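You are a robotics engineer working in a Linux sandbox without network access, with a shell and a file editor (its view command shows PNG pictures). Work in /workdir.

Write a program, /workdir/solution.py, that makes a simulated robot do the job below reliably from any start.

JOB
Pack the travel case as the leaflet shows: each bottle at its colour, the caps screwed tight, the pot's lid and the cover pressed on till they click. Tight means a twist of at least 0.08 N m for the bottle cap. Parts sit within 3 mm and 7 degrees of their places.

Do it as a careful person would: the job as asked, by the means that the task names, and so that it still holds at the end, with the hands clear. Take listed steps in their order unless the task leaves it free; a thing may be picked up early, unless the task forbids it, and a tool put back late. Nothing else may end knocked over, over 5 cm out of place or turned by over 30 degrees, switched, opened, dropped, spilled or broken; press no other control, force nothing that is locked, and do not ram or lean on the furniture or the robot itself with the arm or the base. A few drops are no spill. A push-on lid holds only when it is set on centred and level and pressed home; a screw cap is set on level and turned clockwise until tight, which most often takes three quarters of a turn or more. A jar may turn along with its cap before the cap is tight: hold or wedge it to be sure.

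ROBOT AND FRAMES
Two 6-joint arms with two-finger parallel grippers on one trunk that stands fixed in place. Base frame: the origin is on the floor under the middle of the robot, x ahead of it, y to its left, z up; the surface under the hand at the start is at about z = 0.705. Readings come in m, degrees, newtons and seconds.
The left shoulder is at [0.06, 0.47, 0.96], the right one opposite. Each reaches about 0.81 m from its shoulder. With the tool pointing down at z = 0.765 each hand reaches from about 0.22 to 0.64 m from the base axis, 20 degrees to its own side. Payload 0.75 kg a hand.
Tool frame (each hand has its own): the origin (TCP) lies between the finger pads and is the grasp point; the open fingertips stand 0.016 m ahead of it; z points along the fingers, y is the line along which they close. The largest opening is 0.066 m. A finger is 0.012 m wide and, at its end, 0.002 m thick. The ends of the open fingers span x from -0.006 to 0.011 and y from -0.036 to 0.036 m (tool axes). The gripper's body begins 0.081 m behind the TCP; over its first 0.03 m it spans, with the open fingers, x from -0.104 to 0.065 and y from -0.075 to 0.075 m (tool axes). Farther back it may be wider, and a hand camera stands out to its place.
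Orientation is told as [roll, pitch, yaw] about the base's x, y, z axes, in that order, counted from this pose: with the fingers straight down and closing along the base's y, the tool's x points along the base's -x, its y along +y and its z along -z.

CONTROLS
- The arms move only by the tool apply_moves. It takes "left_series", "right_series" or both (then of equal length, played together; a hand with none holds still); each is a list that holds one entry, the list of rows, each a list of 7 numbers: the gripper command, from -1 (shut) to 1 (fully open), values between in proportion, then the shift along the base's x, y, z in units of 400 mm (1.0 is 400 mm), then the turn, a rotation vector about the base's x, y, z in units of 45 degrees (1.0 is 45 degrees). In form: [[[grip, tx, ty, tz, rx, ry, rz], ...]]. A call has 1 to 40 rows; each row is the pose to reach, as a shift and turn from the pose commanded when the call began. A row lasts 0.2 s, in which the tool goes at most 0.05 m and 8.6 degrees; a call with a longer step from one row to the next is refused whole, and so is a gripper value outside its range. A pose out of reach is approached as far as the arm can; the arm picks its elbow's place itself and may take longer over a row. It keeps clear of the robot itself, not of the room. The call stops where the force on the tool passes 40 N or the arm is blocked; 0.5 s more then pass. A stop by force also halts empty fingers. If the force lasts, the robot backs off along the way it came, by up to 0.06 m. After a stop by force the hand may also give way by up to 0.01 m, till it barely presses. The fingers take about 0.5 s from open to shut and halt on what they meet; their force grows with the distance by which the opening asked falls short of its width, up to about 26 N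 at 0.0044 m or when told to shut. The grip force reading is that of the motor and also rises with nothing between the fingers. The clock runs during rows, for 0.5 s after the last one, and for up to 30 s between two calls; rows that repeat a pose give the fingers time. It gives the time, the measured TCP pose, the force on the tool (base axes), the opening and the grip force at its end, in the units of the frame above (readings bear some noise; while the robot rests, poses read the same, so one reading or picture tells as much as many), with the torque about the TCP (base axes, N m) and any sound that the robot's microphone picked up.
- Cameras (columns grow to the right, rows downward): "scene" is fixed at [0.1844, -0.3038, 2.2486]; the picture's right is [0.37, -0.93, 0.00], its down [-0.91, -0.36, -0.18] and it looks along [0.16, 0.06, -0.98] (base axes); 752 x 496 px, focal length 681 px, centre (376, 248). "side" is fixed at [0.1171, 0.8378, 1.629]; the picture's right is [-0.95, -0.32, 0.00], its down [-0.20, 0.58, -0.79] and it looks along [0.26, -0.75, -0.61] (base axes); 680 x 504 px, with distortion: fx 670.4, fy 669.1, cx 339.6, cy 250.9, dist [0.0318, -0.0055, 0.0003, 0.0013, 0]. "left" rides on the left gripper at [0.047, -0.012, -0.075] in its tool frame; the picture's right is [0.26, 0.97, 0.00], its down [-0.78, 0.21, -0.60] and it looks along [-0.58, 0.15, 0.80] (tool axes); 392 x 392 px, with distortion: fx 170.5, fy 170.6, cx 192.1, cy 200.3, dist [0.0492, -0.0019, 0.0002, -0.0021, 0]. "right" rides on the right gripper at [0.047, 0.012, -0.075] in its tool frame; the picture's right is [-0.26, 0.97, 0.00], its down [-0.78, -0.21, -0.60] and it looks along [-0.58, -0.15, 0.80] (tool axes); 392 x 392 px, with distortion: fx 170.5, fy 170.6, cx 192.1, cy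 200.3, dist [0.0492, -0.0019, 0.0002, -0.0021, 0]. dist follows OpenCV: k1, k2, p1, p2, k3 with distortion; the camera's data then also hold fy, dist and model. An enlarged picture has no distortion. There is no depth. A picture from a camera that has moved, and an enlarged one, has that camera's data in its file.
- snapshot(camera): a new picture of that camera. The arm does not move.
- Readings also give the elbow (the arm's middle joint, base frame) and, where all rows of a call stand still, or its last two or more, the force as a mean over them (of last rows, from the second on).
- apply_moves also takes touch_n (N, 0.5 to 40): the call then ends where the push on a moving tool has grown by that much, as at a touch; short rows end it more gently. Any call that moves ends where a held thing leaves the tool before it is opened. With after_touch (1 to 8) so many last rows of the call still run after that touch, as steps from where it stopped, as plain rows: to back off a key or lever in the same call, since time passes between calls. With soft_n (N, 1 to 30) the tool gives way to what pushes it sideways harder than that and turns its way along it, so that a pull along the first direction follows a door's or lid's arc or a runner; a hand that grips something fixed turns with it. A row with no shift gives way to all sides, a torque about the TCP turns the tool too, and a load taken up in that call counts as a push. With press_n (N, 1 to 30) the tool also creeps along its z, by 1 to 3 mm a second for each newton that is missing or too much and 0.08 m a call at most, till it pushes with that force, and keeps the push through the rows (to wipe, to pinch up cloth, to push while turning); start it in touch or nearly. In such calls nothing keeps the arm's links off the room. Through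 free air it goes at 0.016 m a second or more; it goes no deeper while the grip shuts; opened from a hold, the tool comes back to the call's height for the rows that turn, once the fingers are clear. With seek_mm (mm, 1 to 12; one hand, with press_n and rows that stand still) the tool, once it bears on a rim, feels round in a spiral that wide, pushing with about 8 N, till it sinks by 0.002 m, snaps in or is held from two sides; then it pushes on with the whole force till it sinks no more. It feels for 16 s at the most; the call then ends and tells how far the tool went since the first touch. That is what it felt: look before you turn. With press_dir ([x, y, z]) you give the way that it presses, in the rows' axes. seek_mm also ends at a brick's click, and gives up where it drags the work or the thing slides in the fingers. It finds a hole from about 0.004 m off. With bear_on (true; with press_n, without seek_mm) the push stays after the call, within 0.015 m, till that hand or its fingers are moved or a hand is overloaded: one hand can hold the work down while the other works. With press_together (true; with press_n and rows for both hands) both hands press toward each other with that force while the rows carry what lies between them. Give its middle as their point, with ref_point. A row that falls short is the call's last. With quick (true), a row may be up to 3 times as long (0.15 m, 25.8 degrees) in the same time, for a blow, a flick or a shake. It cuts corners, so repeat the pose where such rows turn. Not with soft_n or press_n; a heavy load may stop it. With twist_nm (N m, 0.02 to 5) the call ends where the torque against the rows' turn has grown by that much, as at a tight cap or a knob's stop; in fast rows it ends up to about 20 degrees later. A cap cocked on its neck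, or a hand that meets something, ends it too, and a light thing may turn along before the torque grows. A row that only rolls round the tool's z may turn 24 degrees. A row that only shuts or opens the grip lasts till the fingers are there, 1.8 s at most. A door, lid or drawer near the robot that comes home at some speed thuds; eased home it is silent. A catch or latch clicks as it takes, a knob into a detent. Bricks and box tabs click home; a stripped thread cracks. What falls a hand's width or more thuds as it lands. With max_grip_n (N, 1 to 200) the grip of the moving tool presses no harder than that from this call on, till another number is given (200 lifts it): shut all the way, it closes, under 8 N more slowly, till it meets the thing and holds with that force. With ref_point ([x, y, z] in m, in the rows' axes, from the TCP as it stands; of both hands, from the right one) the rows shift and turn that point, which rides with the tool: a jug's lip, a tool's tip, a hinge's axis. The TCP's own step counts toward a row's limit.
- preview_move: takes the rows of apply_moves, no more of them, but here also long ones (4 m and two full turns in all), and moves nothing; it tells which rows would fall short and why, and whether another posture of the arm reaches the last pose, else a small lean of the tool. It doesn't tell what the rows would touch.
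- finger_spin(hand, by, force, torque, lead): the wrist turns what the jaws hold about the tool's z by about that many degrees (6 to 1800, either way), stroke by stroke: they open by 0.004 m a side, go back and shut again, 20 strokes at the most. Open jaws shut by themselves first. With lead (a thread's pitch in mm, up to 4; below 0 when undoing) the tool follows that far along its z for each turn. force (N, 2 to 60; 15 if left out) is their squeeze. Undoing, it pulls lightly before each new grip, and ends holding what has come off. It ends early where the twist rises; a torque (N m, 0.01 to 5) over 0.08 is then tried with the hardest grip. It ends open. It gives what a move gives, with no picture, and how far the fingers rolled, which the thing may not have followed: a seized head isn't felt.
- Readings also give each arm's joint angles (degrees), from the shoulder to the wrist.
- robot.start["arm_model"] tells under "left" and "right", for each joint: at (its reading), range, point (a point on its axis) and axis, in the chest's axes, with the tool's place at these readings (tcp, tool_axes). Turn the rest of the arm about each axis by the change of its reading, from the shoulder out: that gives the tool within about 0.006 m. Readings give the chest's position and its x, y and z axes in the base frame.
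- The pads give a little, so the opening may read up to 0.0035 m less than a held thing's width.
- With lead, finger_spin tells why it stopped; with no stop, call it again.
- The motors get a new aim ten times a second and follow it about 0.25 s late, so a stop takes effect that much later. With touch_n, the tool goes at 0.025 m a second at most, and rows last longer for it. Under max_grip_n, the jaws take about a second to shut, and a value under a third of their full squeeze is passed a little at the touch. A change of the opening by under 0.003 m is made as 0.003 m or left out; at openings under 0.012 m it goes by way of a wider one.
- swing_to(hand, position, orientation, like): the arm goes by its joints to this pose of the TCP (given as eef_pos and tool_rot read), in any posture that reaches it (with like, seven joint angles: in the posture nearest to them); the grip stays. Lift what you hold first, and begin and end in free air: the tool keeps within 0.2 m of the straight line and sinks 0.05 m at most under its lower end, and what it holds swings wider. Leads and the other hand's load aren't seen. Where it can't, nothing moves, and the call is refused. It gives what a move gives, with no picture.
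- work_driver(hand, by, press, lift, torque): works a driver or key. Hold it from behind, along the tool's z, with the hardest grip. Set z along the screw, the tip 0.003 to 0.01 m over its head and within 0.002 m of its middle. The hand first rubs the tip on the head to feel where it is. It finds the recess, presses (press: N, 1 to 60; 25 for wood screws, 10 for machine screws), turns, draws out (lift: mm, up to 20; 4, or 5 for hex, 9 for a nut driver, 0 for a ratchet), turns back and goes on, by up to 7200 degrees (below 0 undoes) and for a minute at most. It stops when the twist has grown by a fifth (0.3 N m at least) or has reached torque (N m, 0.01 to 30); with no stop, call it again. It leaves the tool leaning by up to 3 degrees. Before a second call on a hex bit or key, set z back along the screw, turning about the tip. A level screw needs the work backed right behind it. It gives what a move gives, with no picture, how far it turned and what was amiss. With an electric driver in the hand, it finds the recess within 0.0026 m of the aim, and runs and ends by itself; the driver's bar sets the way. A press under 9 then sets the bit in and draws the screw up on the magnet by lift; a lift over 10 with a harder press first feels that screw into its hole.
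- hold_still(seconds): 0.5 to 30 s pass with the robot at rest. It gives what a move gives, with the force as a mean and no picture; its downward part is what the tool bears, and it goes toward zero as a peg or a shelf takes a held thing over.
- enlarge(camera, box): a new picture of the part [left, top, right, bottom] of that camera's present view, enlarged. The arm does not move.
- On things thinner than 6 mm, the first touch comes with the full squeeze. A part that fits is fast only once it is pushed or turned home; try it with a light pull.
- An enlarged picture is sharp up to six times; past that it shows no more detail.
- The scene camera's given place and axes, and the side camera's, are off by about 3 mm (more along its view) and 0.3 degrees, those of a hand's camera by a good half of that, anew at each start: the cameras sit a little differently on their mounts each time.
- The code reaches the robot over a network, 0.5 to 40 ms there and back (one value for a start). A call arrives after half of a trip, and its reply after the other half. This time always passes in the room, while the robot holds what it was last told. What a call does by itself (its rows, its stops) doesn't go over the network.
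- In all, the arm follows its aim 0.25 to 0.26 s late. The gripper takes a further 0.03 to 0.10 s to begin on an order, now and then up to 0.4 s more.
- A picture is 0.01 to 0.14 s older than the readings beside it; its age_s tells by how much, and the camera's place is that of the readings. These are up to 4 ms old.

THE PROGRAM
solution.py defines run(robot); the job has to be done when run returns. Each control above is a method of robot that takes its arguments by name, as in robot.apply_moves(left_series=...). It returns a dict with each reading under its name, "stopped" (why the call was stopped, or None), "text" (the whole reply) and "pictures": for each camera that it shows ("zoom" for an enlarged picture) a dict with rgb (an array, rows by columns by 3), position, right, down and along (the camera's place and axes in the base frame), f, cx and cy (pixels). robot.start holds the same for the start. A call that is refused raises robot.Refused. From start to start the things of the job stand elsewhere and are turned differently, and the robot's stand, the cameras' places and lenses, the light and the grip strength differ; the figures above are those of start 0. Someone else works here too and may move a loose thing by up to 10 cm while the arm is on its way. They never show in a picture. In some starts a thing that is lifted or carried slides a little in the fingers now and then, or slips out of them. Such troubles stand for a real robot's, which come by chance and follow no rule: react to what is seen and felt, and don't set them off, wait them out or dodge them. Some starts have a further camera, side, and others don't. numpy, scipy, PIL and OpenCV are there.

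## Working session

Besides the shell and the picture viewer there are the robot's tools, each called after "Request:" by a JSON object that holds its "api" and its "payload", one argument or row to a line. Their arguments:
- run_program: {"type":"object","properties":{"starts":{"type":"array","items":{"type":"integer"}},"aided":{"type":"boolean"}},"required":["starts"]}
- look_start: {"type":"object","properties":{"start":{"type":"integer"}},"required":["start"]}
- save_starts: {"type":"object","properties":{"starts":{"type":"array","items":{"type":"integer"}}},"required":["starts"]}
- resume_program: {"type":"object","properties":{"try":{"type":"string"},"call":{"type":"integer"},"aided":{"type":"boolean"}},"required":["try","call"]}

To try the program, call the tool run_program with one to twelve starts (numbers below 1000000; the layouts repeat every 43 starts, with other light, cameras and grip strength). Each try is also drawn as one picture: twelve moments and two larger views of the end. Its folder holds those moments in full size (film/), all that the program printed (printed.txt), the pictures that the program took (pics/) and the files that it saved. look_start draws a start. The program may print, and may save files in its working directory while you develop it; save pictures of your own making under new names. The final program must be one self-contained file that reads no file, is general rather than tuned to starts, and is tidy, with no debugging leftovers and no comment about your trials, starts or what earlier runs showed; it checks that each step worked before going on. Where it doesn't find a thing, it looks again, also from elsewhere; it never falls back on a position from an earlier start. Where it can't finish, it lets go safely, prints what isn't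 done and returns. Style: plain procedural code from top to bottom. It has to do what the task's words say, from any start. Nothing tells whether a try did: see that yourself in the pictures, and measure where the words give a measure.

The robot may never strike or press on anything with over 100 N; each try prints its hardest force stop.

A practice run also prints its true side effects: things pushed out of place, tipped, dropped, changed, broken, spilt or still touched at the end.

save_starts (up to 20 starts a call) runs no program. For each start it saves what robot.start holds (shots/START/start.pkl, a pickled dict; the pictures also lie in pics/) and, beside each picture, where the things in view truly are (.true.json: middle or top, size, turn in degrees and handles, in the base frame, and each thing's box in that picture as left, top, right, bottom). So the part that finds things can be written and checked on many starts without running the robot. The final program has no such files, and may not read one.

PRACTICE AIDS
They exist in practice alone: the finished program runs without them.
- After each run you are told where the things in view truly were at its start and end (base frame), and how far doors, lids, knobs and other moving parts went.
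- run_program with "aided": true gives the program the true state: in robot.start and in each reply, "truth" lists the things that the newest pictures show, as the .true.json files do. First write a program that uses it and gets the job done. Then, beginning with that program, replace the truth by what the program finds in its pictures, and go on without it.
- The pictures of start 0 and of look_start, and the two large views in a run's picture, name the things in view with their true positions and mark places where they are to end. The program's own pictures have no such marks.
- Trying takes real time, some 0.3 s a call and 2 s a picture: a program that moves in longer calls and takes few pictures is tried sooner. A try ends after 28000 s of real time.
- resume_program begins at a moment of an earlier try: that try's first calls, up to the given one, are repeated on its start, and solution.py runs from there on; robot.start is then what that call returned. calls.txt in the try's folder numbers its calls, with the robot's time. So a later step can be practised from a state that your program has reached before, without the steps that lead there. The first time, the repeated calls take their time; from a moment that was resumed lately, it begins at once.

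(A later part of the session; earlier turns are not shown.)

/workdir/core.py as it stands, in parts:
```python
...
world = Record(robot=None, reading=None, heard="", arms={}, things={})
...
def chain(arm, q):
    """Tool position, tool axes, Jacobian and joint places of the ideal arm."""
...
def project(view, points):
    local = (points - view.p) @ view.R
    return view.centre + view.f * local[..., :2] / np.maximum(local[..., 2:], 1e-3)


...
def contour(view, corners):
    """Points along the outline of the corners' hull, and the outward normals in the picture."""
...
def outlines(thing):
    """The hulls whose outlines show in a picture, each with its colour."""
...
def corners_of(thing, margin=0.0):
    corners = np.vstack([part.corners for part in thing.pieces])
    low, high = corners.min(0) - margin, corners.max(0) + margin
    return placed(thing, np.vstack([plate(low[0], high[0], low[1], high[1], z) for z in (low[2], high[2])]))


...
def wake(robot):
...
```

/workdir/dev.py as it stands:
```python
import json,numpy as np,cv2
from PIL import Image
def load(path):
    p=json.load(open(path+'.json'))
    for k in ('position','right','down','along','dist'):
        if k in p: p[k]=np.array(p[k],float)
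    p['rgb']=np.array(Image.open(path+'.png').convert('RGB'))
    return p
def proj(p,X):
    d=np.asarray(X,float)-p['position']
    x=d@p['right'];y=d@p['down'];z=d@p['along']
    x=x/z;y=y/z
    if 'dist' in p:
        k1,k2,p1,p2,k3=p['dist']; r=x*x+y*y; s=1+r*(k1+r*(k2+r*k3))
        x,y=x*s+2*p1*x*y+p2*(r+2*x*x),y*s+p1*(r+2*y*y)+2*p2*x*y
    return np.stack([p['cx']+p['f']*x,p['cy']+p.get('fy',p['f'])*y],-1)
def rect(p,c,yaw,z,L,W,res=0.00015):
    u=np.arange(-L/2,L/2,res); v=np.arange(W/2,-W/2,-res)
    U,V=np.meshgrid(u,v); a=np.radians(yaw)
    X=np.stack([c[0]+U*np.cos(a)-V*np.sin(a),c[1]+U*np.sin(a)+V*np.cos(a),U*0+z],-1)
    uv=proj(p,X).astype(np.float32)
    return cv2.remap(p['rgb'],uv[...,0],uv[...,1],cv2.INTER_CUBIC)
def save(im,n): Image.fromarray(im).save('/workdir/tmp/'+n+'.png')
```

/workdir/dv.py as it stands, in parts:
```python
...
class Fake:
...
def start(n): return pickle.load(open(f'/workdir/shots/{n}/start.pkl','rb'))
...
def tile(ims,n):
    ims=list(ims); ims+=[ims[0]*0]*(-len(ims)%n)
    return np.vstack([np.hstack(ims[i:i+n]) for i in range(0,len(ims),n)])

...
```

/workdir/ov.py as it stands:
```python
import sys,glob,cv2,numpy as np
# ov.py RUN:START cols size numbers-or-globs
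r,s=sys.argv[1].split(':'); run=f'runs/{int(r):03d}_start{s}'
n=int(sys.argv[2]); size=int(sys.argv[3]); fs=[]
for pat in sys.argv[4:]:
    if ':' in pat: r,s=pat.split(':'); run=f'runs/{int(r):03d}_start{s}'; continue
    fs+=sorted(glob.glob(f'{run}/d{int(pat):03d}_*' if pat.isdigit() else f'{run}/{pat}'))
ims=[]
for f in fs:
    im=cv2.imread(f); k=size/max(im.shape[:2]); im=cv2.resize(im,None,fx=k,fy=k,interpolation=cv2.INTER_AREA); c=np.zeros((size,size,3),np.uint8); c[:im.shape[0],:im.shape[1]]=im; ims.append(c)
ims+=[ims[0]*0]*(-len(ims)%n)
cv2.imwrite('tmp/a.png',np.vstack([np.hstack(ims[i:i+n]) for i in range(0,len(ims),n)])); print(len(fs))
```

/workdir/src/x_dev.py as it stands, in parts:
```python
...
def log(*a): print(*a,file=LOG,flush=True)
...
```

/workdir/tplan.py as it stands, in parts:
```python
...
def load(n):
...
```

View /workdir/tmp/a.png

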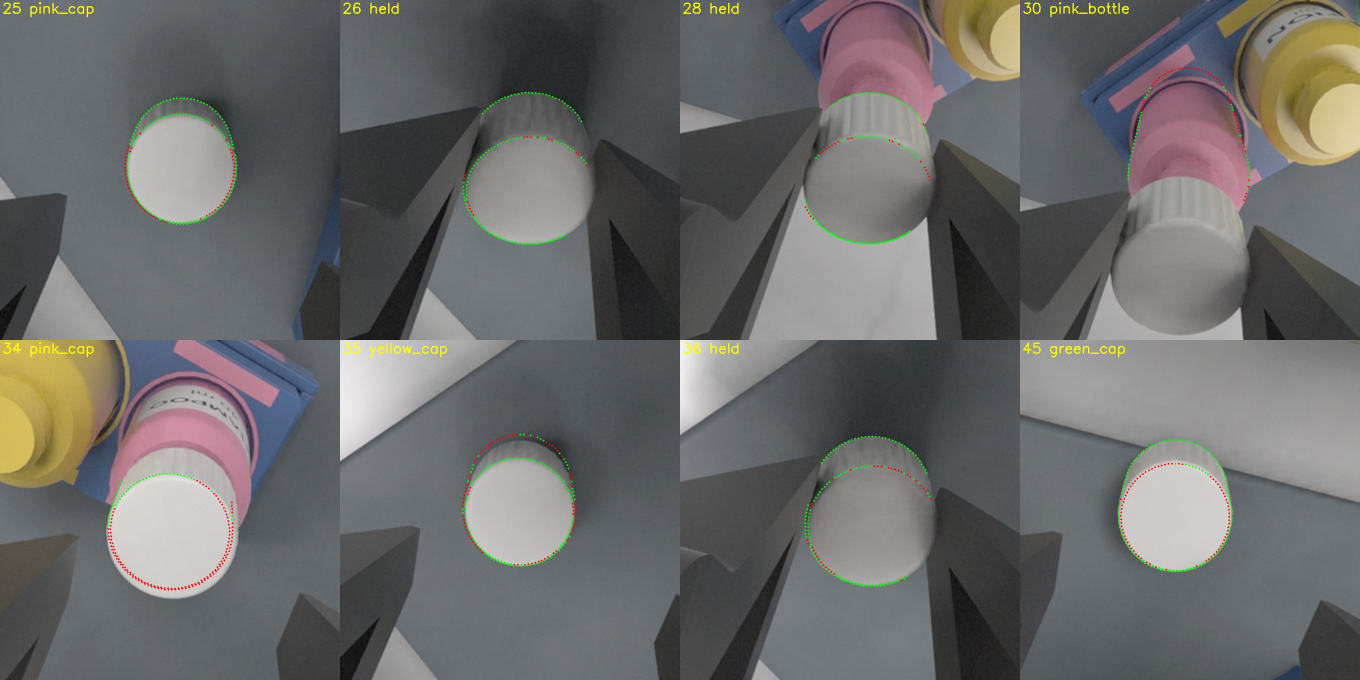

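```bash
cd /workdir && cat > raw.py <<'E'
from dv import *
import __main__
def loadv(run,n): return pickle.load(open(glob.glob('runs/%03d_start%d/v%03d_*'%(*run,n))[0],'rb'))
def crop(v,t,size=440,m=.002,mark=False,gamma=.6):
    px=project(v,corners_of(t,m)); c=(px.min(0)+px.max(0))/2; r=np.ptp(px,axis=0).max()/2*.85; k=size/(2*r)
    im=cv2.warpAffine((255*(v.image/255.)**gamma).astype(np.uint8),np.array([[k,0,size/2-k*c[0]],[0,k,size/2-k*c[1]]]),(size,size),flags=cv2.INTER_CUBIC)
    if mark:
        for corners,col in outlines(t):
            for u in project(v,contour(v,corners)[0]): cv2.circle(im,tuple(((u-c)*k+size/2).round().astype(int)),1,(255,0,0),-1)
    return im
if __name__=='__main__':
    ims=[]
    for a in sys.argv[1:]:
        r,s,n=map(int,a.split(':')); v,T,o=loadv((r,s),n); ims.append(crop(v,T[0]))
    save(tile(ims,3),'a')
E
OMP_NUM_THREADS=1 python3 raw.py 23:27:35 23:27:45 23:27:26 23:27:28 23:27:44 23:27:48 && echo ok
```

```text
ok
```

View /workdir/tmp/a.png

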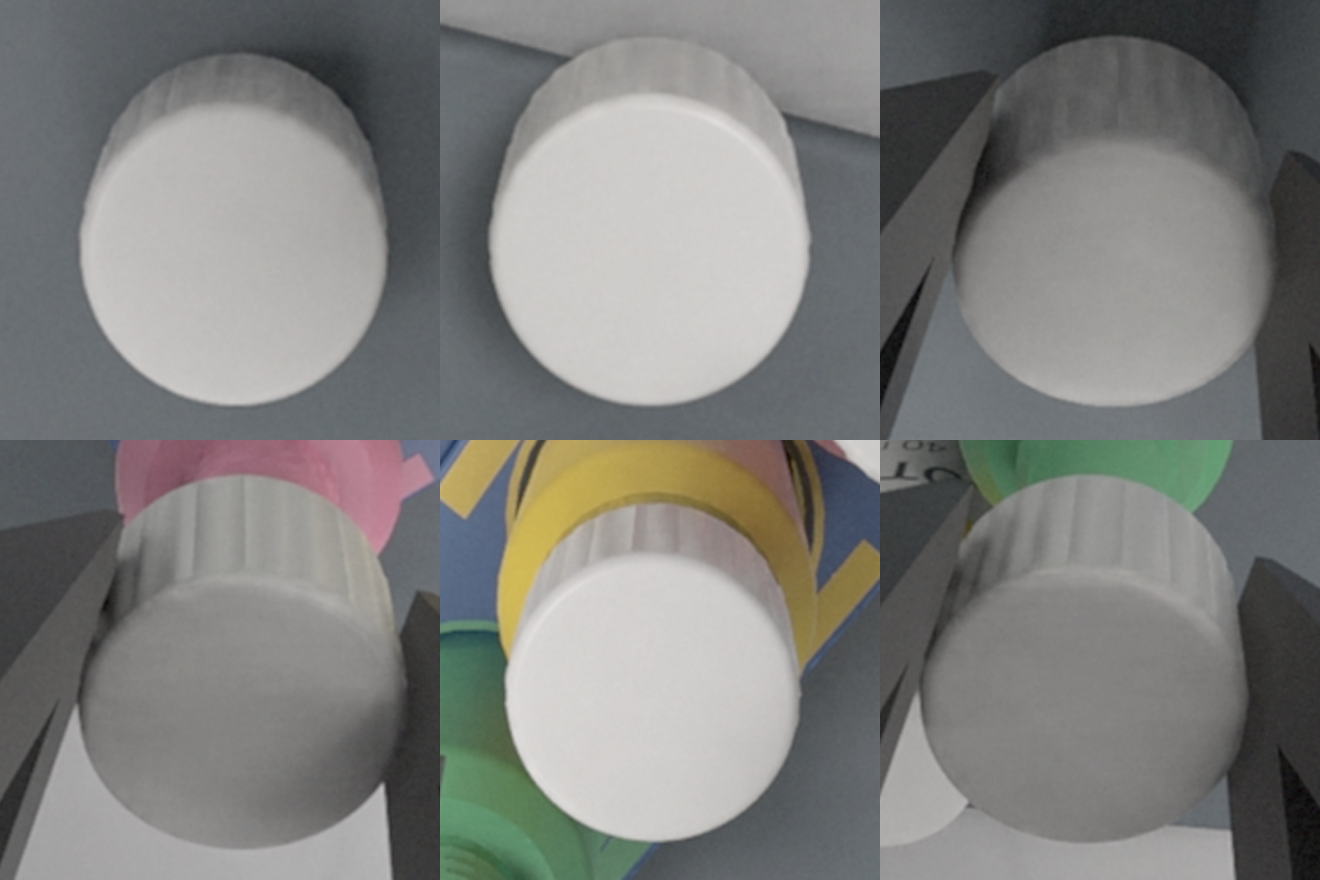

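```bash
cd /workdir && awk '/MOVE green bottle/{f=1} /STATE green bottle/{f=0} f' runs/023_start27/log.txt | grep -v low | grep -v guess | cut -c1-120 | tr '\n' '|' | sed 's/|   \[/ [/g' | tr '|' '\n' | head -24; awk '/MOVE cover/{f=1} f' runs/023_start27/log.txt | grep -E "look|held|\[[0-9]+\]$" | cut -c1-100 | tr '\n' '|' | sed 's/|   \[/ [/g' | tr '|' '\n'
```

```text
MOVE green bottle ('left', True, 0.032)
look green bottle [-0.1 -2.6  0.2] [-0.9  1.6 -0.2] 0.71 [17]
 at        t257 z19.3 [-0.3  0.  -0.2] [-0.2 -0.1 -0.3] Fz4 Mz-0.17 w49.9 
 shut      t258 z19.1 [-1.8  0.5 -0. ] [-0.2  0.1 -0.3] Fz5 Mz0.17 w30.6 
held bottle [ 0.   1.  -2.6] [0.7 0.5 0.6] 0.70 [18]
 lifted    t260 z41.6 [-0.2  0.7  2.5] [-0.1  0.2 -0.2] Fz-9 Mz0.16 w30.6 
held bottle [-0.3  1.  -2.4] [0.6 0.6 0.6] 0.75 [19]
held bottle [-5.3  0.9 -0.2] [ 0.8 -3.3  0.9] 0.54 [20]
SLID [-5.4 -0.   2.4] -3.8388861725674395
look case [ 2.5 -1.  -0. ] [ 0.  -0.   0.7] 0.44 [21]
 offer0    t278 z93.9 [ 0.2  0.4 -0.5] [-0.3 -0.1 -0.3] Fz0 Mz-0.19 w30.6 
HEIGHT green bottle 0 28.7 [1.3 0.7]
held bottle [-1.   0.9 -3.4] [ 0.6 -0.7  0.8] 0.40 [22]
look case [ 1.5 -1.3  0.1] [ 0.  -0.  -1.1] 0.49 [23]
 offer1    t283 z94.0 [ 0.3  0.  -0.5] [-0.1 -0.1 -0.3] Fz3 Mz0.22 w30.6 
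HEIGHT green bottle 1 15.3 [-1.  -0.5]
 offer2    t299 z92.4 [ 0.2 -0.9  1.1] [ 0.1 -0.2  0. ] Fz-5 Mz0.03 w30.6 
HEIGHT green bottle 2 16.3 [-0.2  1. ]
 offer3    t311 z94.5 [ 0.1  0.1 -1. ] [-0.1  0.2 -0.4] Fz-6 Mz0.00 w30.6 
HEIGHT green bottle 3 16.2 [-0.5  1.5]
 offer4    t322 z93.5 [-0.   0.1  0. ] [ 0.2  0.1 -0. ] Fz-5 Mz0.11 w30.6 
HEIGHT green bottle 4 -6.3 [-0.9  0.7]
STATE inserted green bottle 291
 open      t336 z58.1 [0.8 0.1 0.1] [-0.2  0.   0.3] Fz2 Mz-0.20 w39.6 
look cover [0.8 1.3 0.5] [ 0.  -0.   0.2] 0.93 [71]
held cover [-1.  -0.3  0.3] [-0.2  1.   0.4] 0.91 [72]
held cover [-1.1 -0.3  0.7] [-0.2  0.8  0.4] 0.93 [73]
held cover [ 0.8  0.3 -0.1] [-0.3  0.6  0.2] 0.91 [74]
look cover [-2.  -2.   0.1] [ 0.  -0.   0.4] 0.45 [75]
held cover [0.3 1.7 0.8] [-0.7  0.3  0.1] 1.00 [76]
held cover [0.6 1.7 0.8] [-0.7  0.3  0. ] 1.00 [77]
held cover [0.7 0.9 1.3] [-0.7  0.8  0.2] 0.98 [78]
look case [0. 0. 0.] [0. 0. 0.] 0.00 [79]
```

```bash
cd /workdir && python3 ov.py 23:27 4 340 17 18 20 21 71 72 75 76 78 79 23:5 74 75
```

```text
12
```

View /workdir/tmp/a.png

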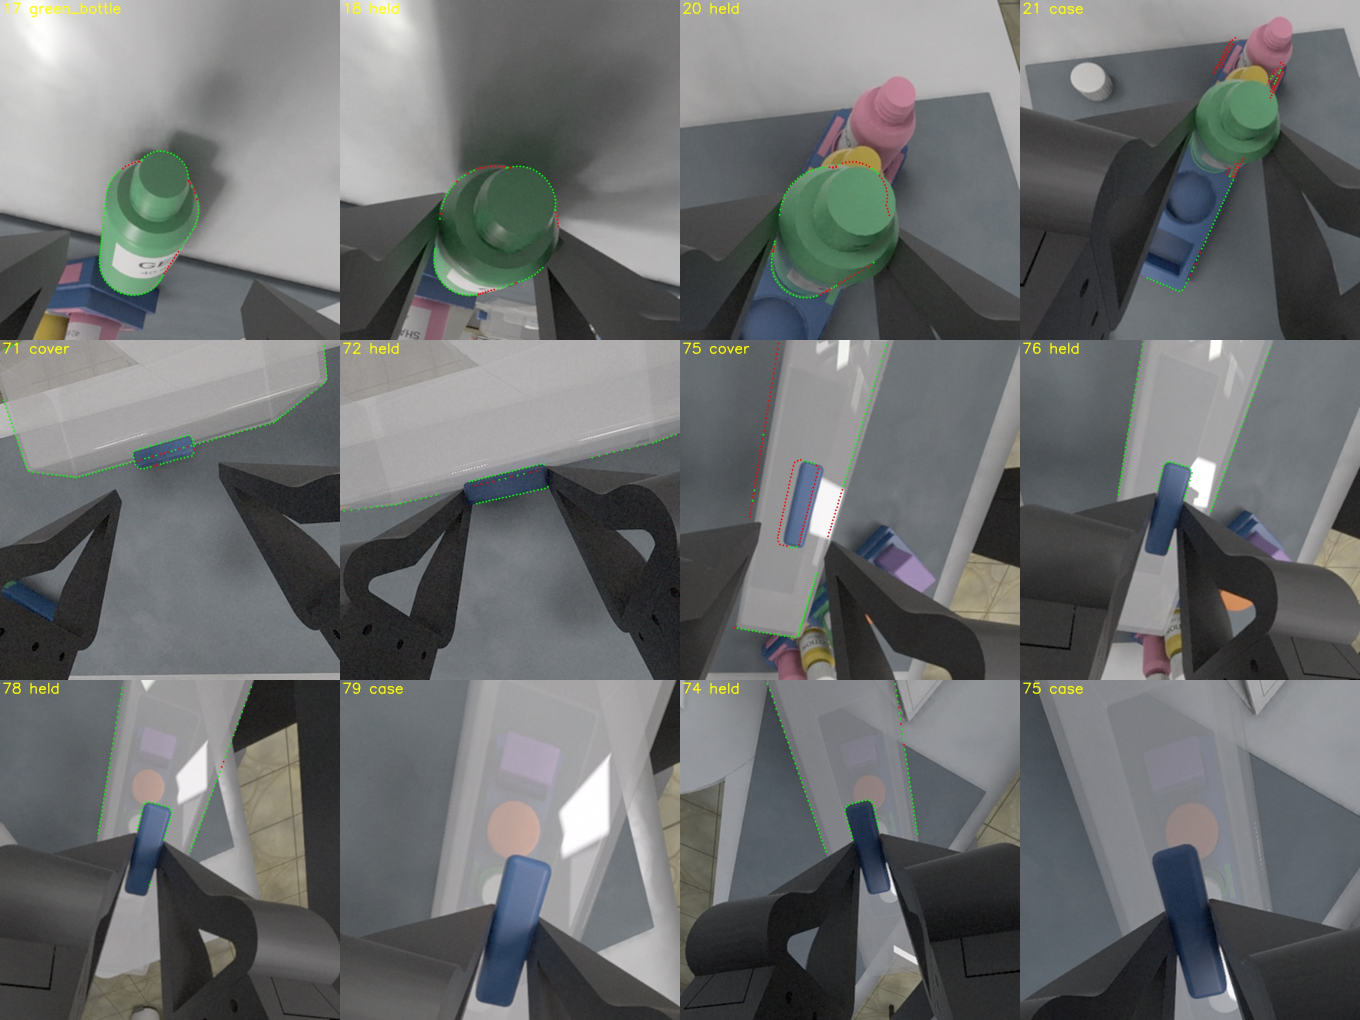

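```bash
cd /workdir && cat > ttw.py <<'E'
from dv import *
wake(Fake(start(0)))
for run in sys.argv[1:]:
    K=np.loadtxt(f'runs/{run}/k.txt'); L=[l for l in open(f'runs/{run}/log.txt') if ' Fz' in l]; out=''
    for k,l in zip(K,L):
        tag=l.split()[0]
        if tag[0]=='t' or tag=='back':
            a=world.arms['left' if k[0]>0 else 'right']; R=chain(a,k[7:13])[1]
            out+='| ' if tag=='back' else '%.0f/%.0f '%(-100*k[16:19]@R[:,2],10*np.degrees(k[6]-k[12]))
        elif out: print(out); out=''
E
OMP_NUM_THREADS=1 python3 ttw.py 023_start5 023_start27; awk '/STATE inserted pink cap/{f=1} /STATE pink cap/{f=0} f' runs/023_start5/log.txt | sed -n '14,19p' | cut -c1-120;  awk '/MOVE pink cap/{f=1} /STATE ins/{f=0} f' runs/023_start5/log.txt | tail -9 | cut -c1-120
```

```text
2/4 3/2 -2/2 4/4 2/4 1/2 2/1 5/5 4/4 3/4 5/4 5/6 8/3 4/3 | 3/4 1/3 3/3 9/4 2/3 2/4 4/4 5/6 5/5 11/3 12/7 19/7 15/9 
4/5 10/6 4/5 -0/2 9/4 6/4 6/3 8/3 8/5 1/3 8/6 2/4 3/0 4/6 | 3/6 6/6 4/5 -0/4 2/4 8/4 4/4 11/5 10/5 8/7 10/9 7/9 9/5 8/8 8/6 9/4 | 4/4 2/5 8/6 6/7 11/5 18/9 23/10 
1/7 3/5 1/1 7/5 5/4 1/2 9/5 6/5 9/8 11/8 10/8 6/7 0/8 5/8 | 0/5 2/4 6/4 8/7 2/3 4/3 7/5 10/4 9/3 12/7 1/2 11/7 11/5 -3/6 2/7 1/5 | -3/4 9/7 3/6 7/6 9/5 13/7 14/8 12/5 
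5/1 4/2 10/1 11/2 13/4 14/5 
4/3 9/4 8/2 7/1 6/5 10/2 7/2 14/4 15/5 11/4 
5/1 7/2 4/1 5/0 7/2 10/1 12/2 11/4 12/3 
 t125/0.10 t329 z96.4 [-0.4 -0.1  2.8] [ 0.1 -0.1 -0.2] Fz19 Mz0.08 w23.4 
 t145/0.10 t330 z96.3 [0.1 0.2 2.9] [ 0.3 -0.1 -0.2] Fz15 Mz0.04 w23.4 
 back      t345 z93.8 [ 0.  -2.2  2.5] [-0.8 -0.3 -0.2] Fz1 Mz0.00 w31.2 
 t-140/0.26 t350 z91.2 [-0.4 -0.7 -0.9] [-0.  -0.  -0.4] Fz18 Mz0.03 w23.4 
 t-120/0.16 t352 z90.8 [-0.9 -0.5 -0.5] [ 0.   0.1 -0.2] Fz18 Mz0.00 w23.4 
 t-100/0.16 t353 z90.4 [-1.  -0.5 -0.1] [ 0.   0.1 -0.2] Fz20 Mz0.02 w23.1 
   [28]
 offer0    t303 z114.3 [ 1.1  1.5 -0.3] [0.1 0.  0.4] Fz-1 Mz0.02 w23.7 
 low8      t304 z108.0 [2.2 0.8 3.2] [-0.2 -0.4  0.2] Fz2 Mz-0.01 w23.7 
 low6      t306 z104.6 [-0.2 -0.6  3.8] [-0.4 -0.1  0. ] Fz1 Mz0.00 w23.7 
 low3      t308 z103.4 [-1.2  0.3  2.3] [-0.1  0.1  0. ] Fz3 Mz-0.01 w23.7 
 low0      t310 z101.5 [ 0.  -0.4  1.4] [-0.2 -0.1  0.1] Fz2 Mz-0.05 w23.7 
 low3      t310 z101.4 [ 0.  -0.3 -1.5] [-0.2 -0.1  0.1] Fz4 Mz-0.02 w23.7 
 low0      t311 z101.2 [-0.1  0.1 -4.3] [-0.1 -0.1  0.1] Fz9 Mz-0.04 w23.7 
HEIGHT pink cap 0 4.3 [0.1 0.1]
```

```bash
cd /workdir && ls && wc -l src/*.py && cat build.sh && cat src/a_arm.py
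```

```text
__pycache__
bak
build.sh
core.py
dev.py
dv.py
fitshape.py
mock.py
mont2.py
old
ov.py
pics
raw.py
runs
shots
solution.py
src
start0
tab2.py
tcov.py
tleaf.py
tmp
tplan.py
ts.sh
tsee.py
tsurvey.py
ttw.py
  207 src/a_arm.py
  109 src/b_shapes.py
  236 src/c_vision.py
  111 src/e_route.py
   99 src/f_calib.py
  185 src/g_find.py
  171 src/h_plan.py
  275 src/i_handle.py
   13 src/w_main.py
   34 src/x_dev.py
   19 src/x_exp9.py
   15 src/x_mosaic.py
 1474 total
#!/bin/bash
# usage: build.sh [extra parts]  -> solution.py
cd /workdir; cat $(ls src/[a-w]_*.py) $(for f in "$@"; do echo src/$f.py; done) > solution.py; python3 -m py_compile solution.py
cat $(ls src/[a-w]_*.py) > core.py
"""Packs the travel case: bottles, caps, pot, lid, soap and cover, in the leaflet's order."""
from types import SimpleNamespace as Record

import cv2
import numpy as np
from scipy.spatial import ConvexHull
from scipy.spatial.transform import Rotation

# ---------------------------------------------------------------- arm model

UP = np.array([0.0, 0.0, 1.0])
DOWN = np.diag([-1.0, 1.0, -1.0])
FLANGE = np.array([[0, 0, 1.0], [0, 1, 0], [-1, 0, 0]])
UPPER, UPPER_BEND = np.hypot(0.05955, 0.3), np.arctan2(0.05955, 0.3)
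FORE, HAND = 0.3, 0.1997
LOW = np.radians([-170, -100, 24, -170, 12, -170])
HIGH = np.radians([170, 68, 170, 170, 122, 170])
SLACK = np.radians([0.11, 1.1, 0.33, 0.03, 0.1, 0.14])    # how far friction lets a joint trail
STIFFNESS = np.array([43.0, 265, 227, 11, 37, 11])          # N m per radian
FULL_OPEN = 0.066
PINCH = np.array([0.0, 0.0, 0.011])    # where the fingers hold a thing, in the tool's frame

world = Record(robot=None, reading=None, heard="", arms={}, things={})


class Trouble(Exception):
    """A step did not work out."""


def turn(vector):
    return Rotation.from_rotvec(vector).as_matrix()


def about(axis, angle):
    c, s = np.cos(angle), np.sin(angle)
    i, j = (axis + 1) % 3, (axis + 2) % 3
    R = np.eye(3)
    R[i, i], R[i, j], R[j, i], R[j, j] = c, -s, s, c
    return R


def turn_between(R0, R1):
    return Rotation.from_matrix(R1 @ R0.T).as_rotvec()


def norm(vector):
    return np.linalg.norm(vector, axis=-1)


def chain(arm, q):
    """Tool position, tool axes, Jacobian and joint places of the ideal arm."""
    A = about(2, q[0])
    B = A @ about(1, q[1] + q[2] - np.pi / 2)
    C = B @ about(0, q[3])
    D = C @ about(1, q[4])
    R = D @ about(0, q[5]) @ FLANGE
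    elbow = arm.shoulder + A @ about(1, q[1] + UPPER_BEND)[:, 2] * UPPER
    wrist = elbow + FORE * B[:, 0]
    p = wrist + HAND * R[:, 2]
    axes = np.array([UP, A[:, 1], A[:, 1], B[:, 0], C[:, 1], D[:, 0]])
    places = np.array([arm.shoulder, arm.shoulder, elbow, wrist, wrist, wrist])
    return p, R, np.hstack([np.cross(axes, p - places), axes]).T, places


def tool(arm, q=None):
    """The true pose of the tool at these joint readings (default: the present ones)."""
    p, R = chain(arm, (arm.q if q is None else q) + arm.error[:6])[:2]
    return p + arm.error[6:9], R


def solve(arm, p, R):
    """The joint readings that give these true tool poses; nan where one is out of reach."""
    x, y, z = np.moveaxis(p - arm.error[6:9] - HAND * R[..., 2] - arm.shoulder, -1, 0)
    bend = np.arccos(np.clip((x * x + y * y + z * z - UPPER ** 2 - FORE ** 2) / (2 * UPPER * FORE), -1, 1))
    lean = np.arctan2(np.hypot(x, y), z) - np.arctan2(FORE * np.sin(bend), UPPER + FORE * np.cos(bend))
    waist = np.arctan2(y, x)
    c, s = np.cos(waist)[..., None], np.sin(waist)[..., None]
    outward, sideways = c * R[..., 0, :] + s * R[..., 1, :], c * R[..., 1, :] - s * R[..., 0, :]
    c, s = np.cos(lean + bend)[..., None], np.sin(lean + bend)[..., None]
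    along, below = s * outward + c * R[..., 2, :], c * outward - s * R[..., 2, :]
    q = np.stack([waist, lean - UPPER_BEND, bend + UPPER_BEND, np.arctan2(sideways[..., 2], below[..., 2]),
                  np.arccos(np.clip(along[..., 2], -1, 1)), np.arctan2(along[..., 1], -along[..., 0])], -1)
    q -= arm.error[:6]
    return np.where(((q > LOW) & (q < HIGH)).all(-1, keepdims=True), q, np.nan)


def joints(arm, p, R):
    q = solve(arm, p, R)
    return None if np.isnan(q[0]) else q


def line(arm, start, end, gap=0.01):
    """Joint readings along the straight way between two tool poses, or None."""
    spin = turn_between(start[1], end[1])
    count = int(max(norm(end[0] - start[0]) / gap, norm(spin) / 0.1)) + 1
    way = [joints(arm, start[0] + (end[0] - start[0]) * s, turn(spin * s) @ start[1])
           for s in np.arange(count + 1) / count]
    if any(q is None for q in way) or abs(np.diff(way, axis=0)).max() > 0.6:
        return None
    return way[1:]


# ---------------------------------------------------------------- moving

def take_reading(reading):
    """Keeps a reply; the coarse joint angles are sharpened with the finer tool position."""
    world.reading = reading
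    world.heard += str(reading.get("heard") or "")
    for arm in world.arms.values():
        q = np.radians(np.delete(reading[arm.name + "_joint angles"], 2)) * arm.signs
        p, _, J, _ = chain(arm, q)
        J = J[:3]
        arm.q = q + J.T @ np.linalg.solve(J @ J.T + 0.004 * np.eye(3), reading[arm.name + "_eef_pos"] - p)
        arm.width = reading[arm.name + "_width"]
    return reading


def command_for(arm, q):
    """The joint command under which the arm rests at q: it makes up for sag, friction and push."""
    sag = np.radians([0, -0.8, 0.2, 0, -0.4, 0] + np.sin(q[1] + UPPER_BEND) * np.array([0, -0.85, -0.95, 0, 0.6, 0]))
    return q + sag + SLACK * arm.slack + arm.trim + arm.push


def play(arm, commands, pace=0.04, rest=0, **options):
    """Sends joint commands as rows. False if the robot stopped them."""
    poses = [chain(arm, arm.command)[:2]]
    for q0, q1 in zip([arm.command] + commands, commands):
        p, R = chain(arm, q1)[:2]
        spin = max(norm(turn_between(poses[-1][1], R)), abs(q1 - q0).max())
        count = int(1.15 * max(norm(p - poses[-1][0]) / pace, spin / 0.15)) + 1
        poses += [chain(arm, q0 + (q1 - q0) * (i + 1) / count)[:2] for i in range(count)]
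    poses += poses[-1:] * rest
    arm.command = commands[-1]
    grip = 2 * arm.opening / FULL_OPEN - 1
    for first in range(0, len(poses) - 1, 40):
        p0, R0 = poses[first]
        rows = [[grip, *((p - p0) / 0.4), *(np.degrees(turn_between(R0, R)) / 45)]
                for p, R in poses[first + 1:first + 41]]
        series = {arm.name + "_series": [np.array(rows).tolist()]}
        if take_reading(world.robot.apply_moves(**series, **options))["stopped"]:
            lose_track(arm)
            return False
    return True


def lose_track(arm):
    """After the robot has changed the command by itself, takes it to be where the arm rests."""
    arm.slack, arm.trim, arm.push = np.zeros((3, 6))
    arm.goal, arm.command, arm.tracked = arm.q, command_for(arm, arm.q), False


def regain_track(arm):
    """In free air, sets the command to a known pose close by."""
    if not arm.tracked:
        p, R = chain(arm, arm.command)[:2]
        take_reading(world.robot.swing_to(
            hand=arm.name, position=p.tolist(), like=list(world.reading[arm.name + "_joint angles"]),
            orientation=Rotation.from_matrix(R @ DOWN).as_euler("xyz", degrees=True).tolist()))
        arm.trim, arm.tracked = np.zeros(6), True


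def follow(arm, way, **options):
    """Leads the joints through a list of readings, taking up each joint's slack as it turns round."""
    commands = []
    for q in way:
        before = arm.slack
        arm.slack = np.where(abs(q - arm.goal) > 5e-4, np.sign(q - arm.goal), before)
        if not commands and arm.slack[1] != before[1]:
            commands.append(command_for(arm, arm.goal))
        arm.goal = q
        commands.append(command_for(arm, q))
    return play(arm, commands, **options)


def miss(arm):
    """By how much the tool misses its goal: shift and turn."""
    (p, R), (p1, R1) = tool(arm), tool(arm, arm.goal)
    return np.r_[p1 - p, turn_between(R, R1)]


def settle(arm, across=0.0006, height=0.0015, tilt=0.012, tries=10):
    """Corrects the arm, by the wrist where that will do, till its fingertips or what they hold are at the goal."""
    point = arm.hold[0] if arm.held else PINCH
    weight = 1 / np.array([across, across, height, tilt, tilt, tilt])
    for _ in range(tries):
        error, (_, R, J, _) = miss(arm), chain(arm, arm.q)
        error[:3] += np.cross(error[3:], R @ point)
        J[:3] += np.cross(J[3:].T, R @ point).T
        if norm(error[:2]) < across and abs(error[2]) < height and norm(error[3:]) < tilt:
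            return
        J, error = J * weight[:, None], error * weight
        step = np.linalg.solve(J.T @ J + np.diag([150.0, 300, 100, 50, 50, 50]) ** 2, J.T @ error)
        wanted = abs(step) > np.radians([0.05, 0.08, 0.12, 0.1, 0.1, 0.2])
        arm.slack = np.where(wanted, np.sign(step), arm.slack)
        arm.trim = arm.trim + 0.85 * step
        play(arm, [command_for(arm, arm.goal)])


def set_opening(arm, opening, **options):
    arm.opening = float(np.clip(opening, 0, FULL_OPEN))
    play(arm, [arm.command], rest=3, **options)


def set_push(arm, force, seconds=1.0):
    """Loads the soft joints so that a tool in touch pushes with this force and keeps its tilt."""
    arm.push = chain(arm, arm.q)[2][:3].T @ force / STIFFNESS
    return play(arm, list(np.linspace(arm.command, command_for(arm, arm.goal), int(seconds / 0.2) + 1)[1:]))
```

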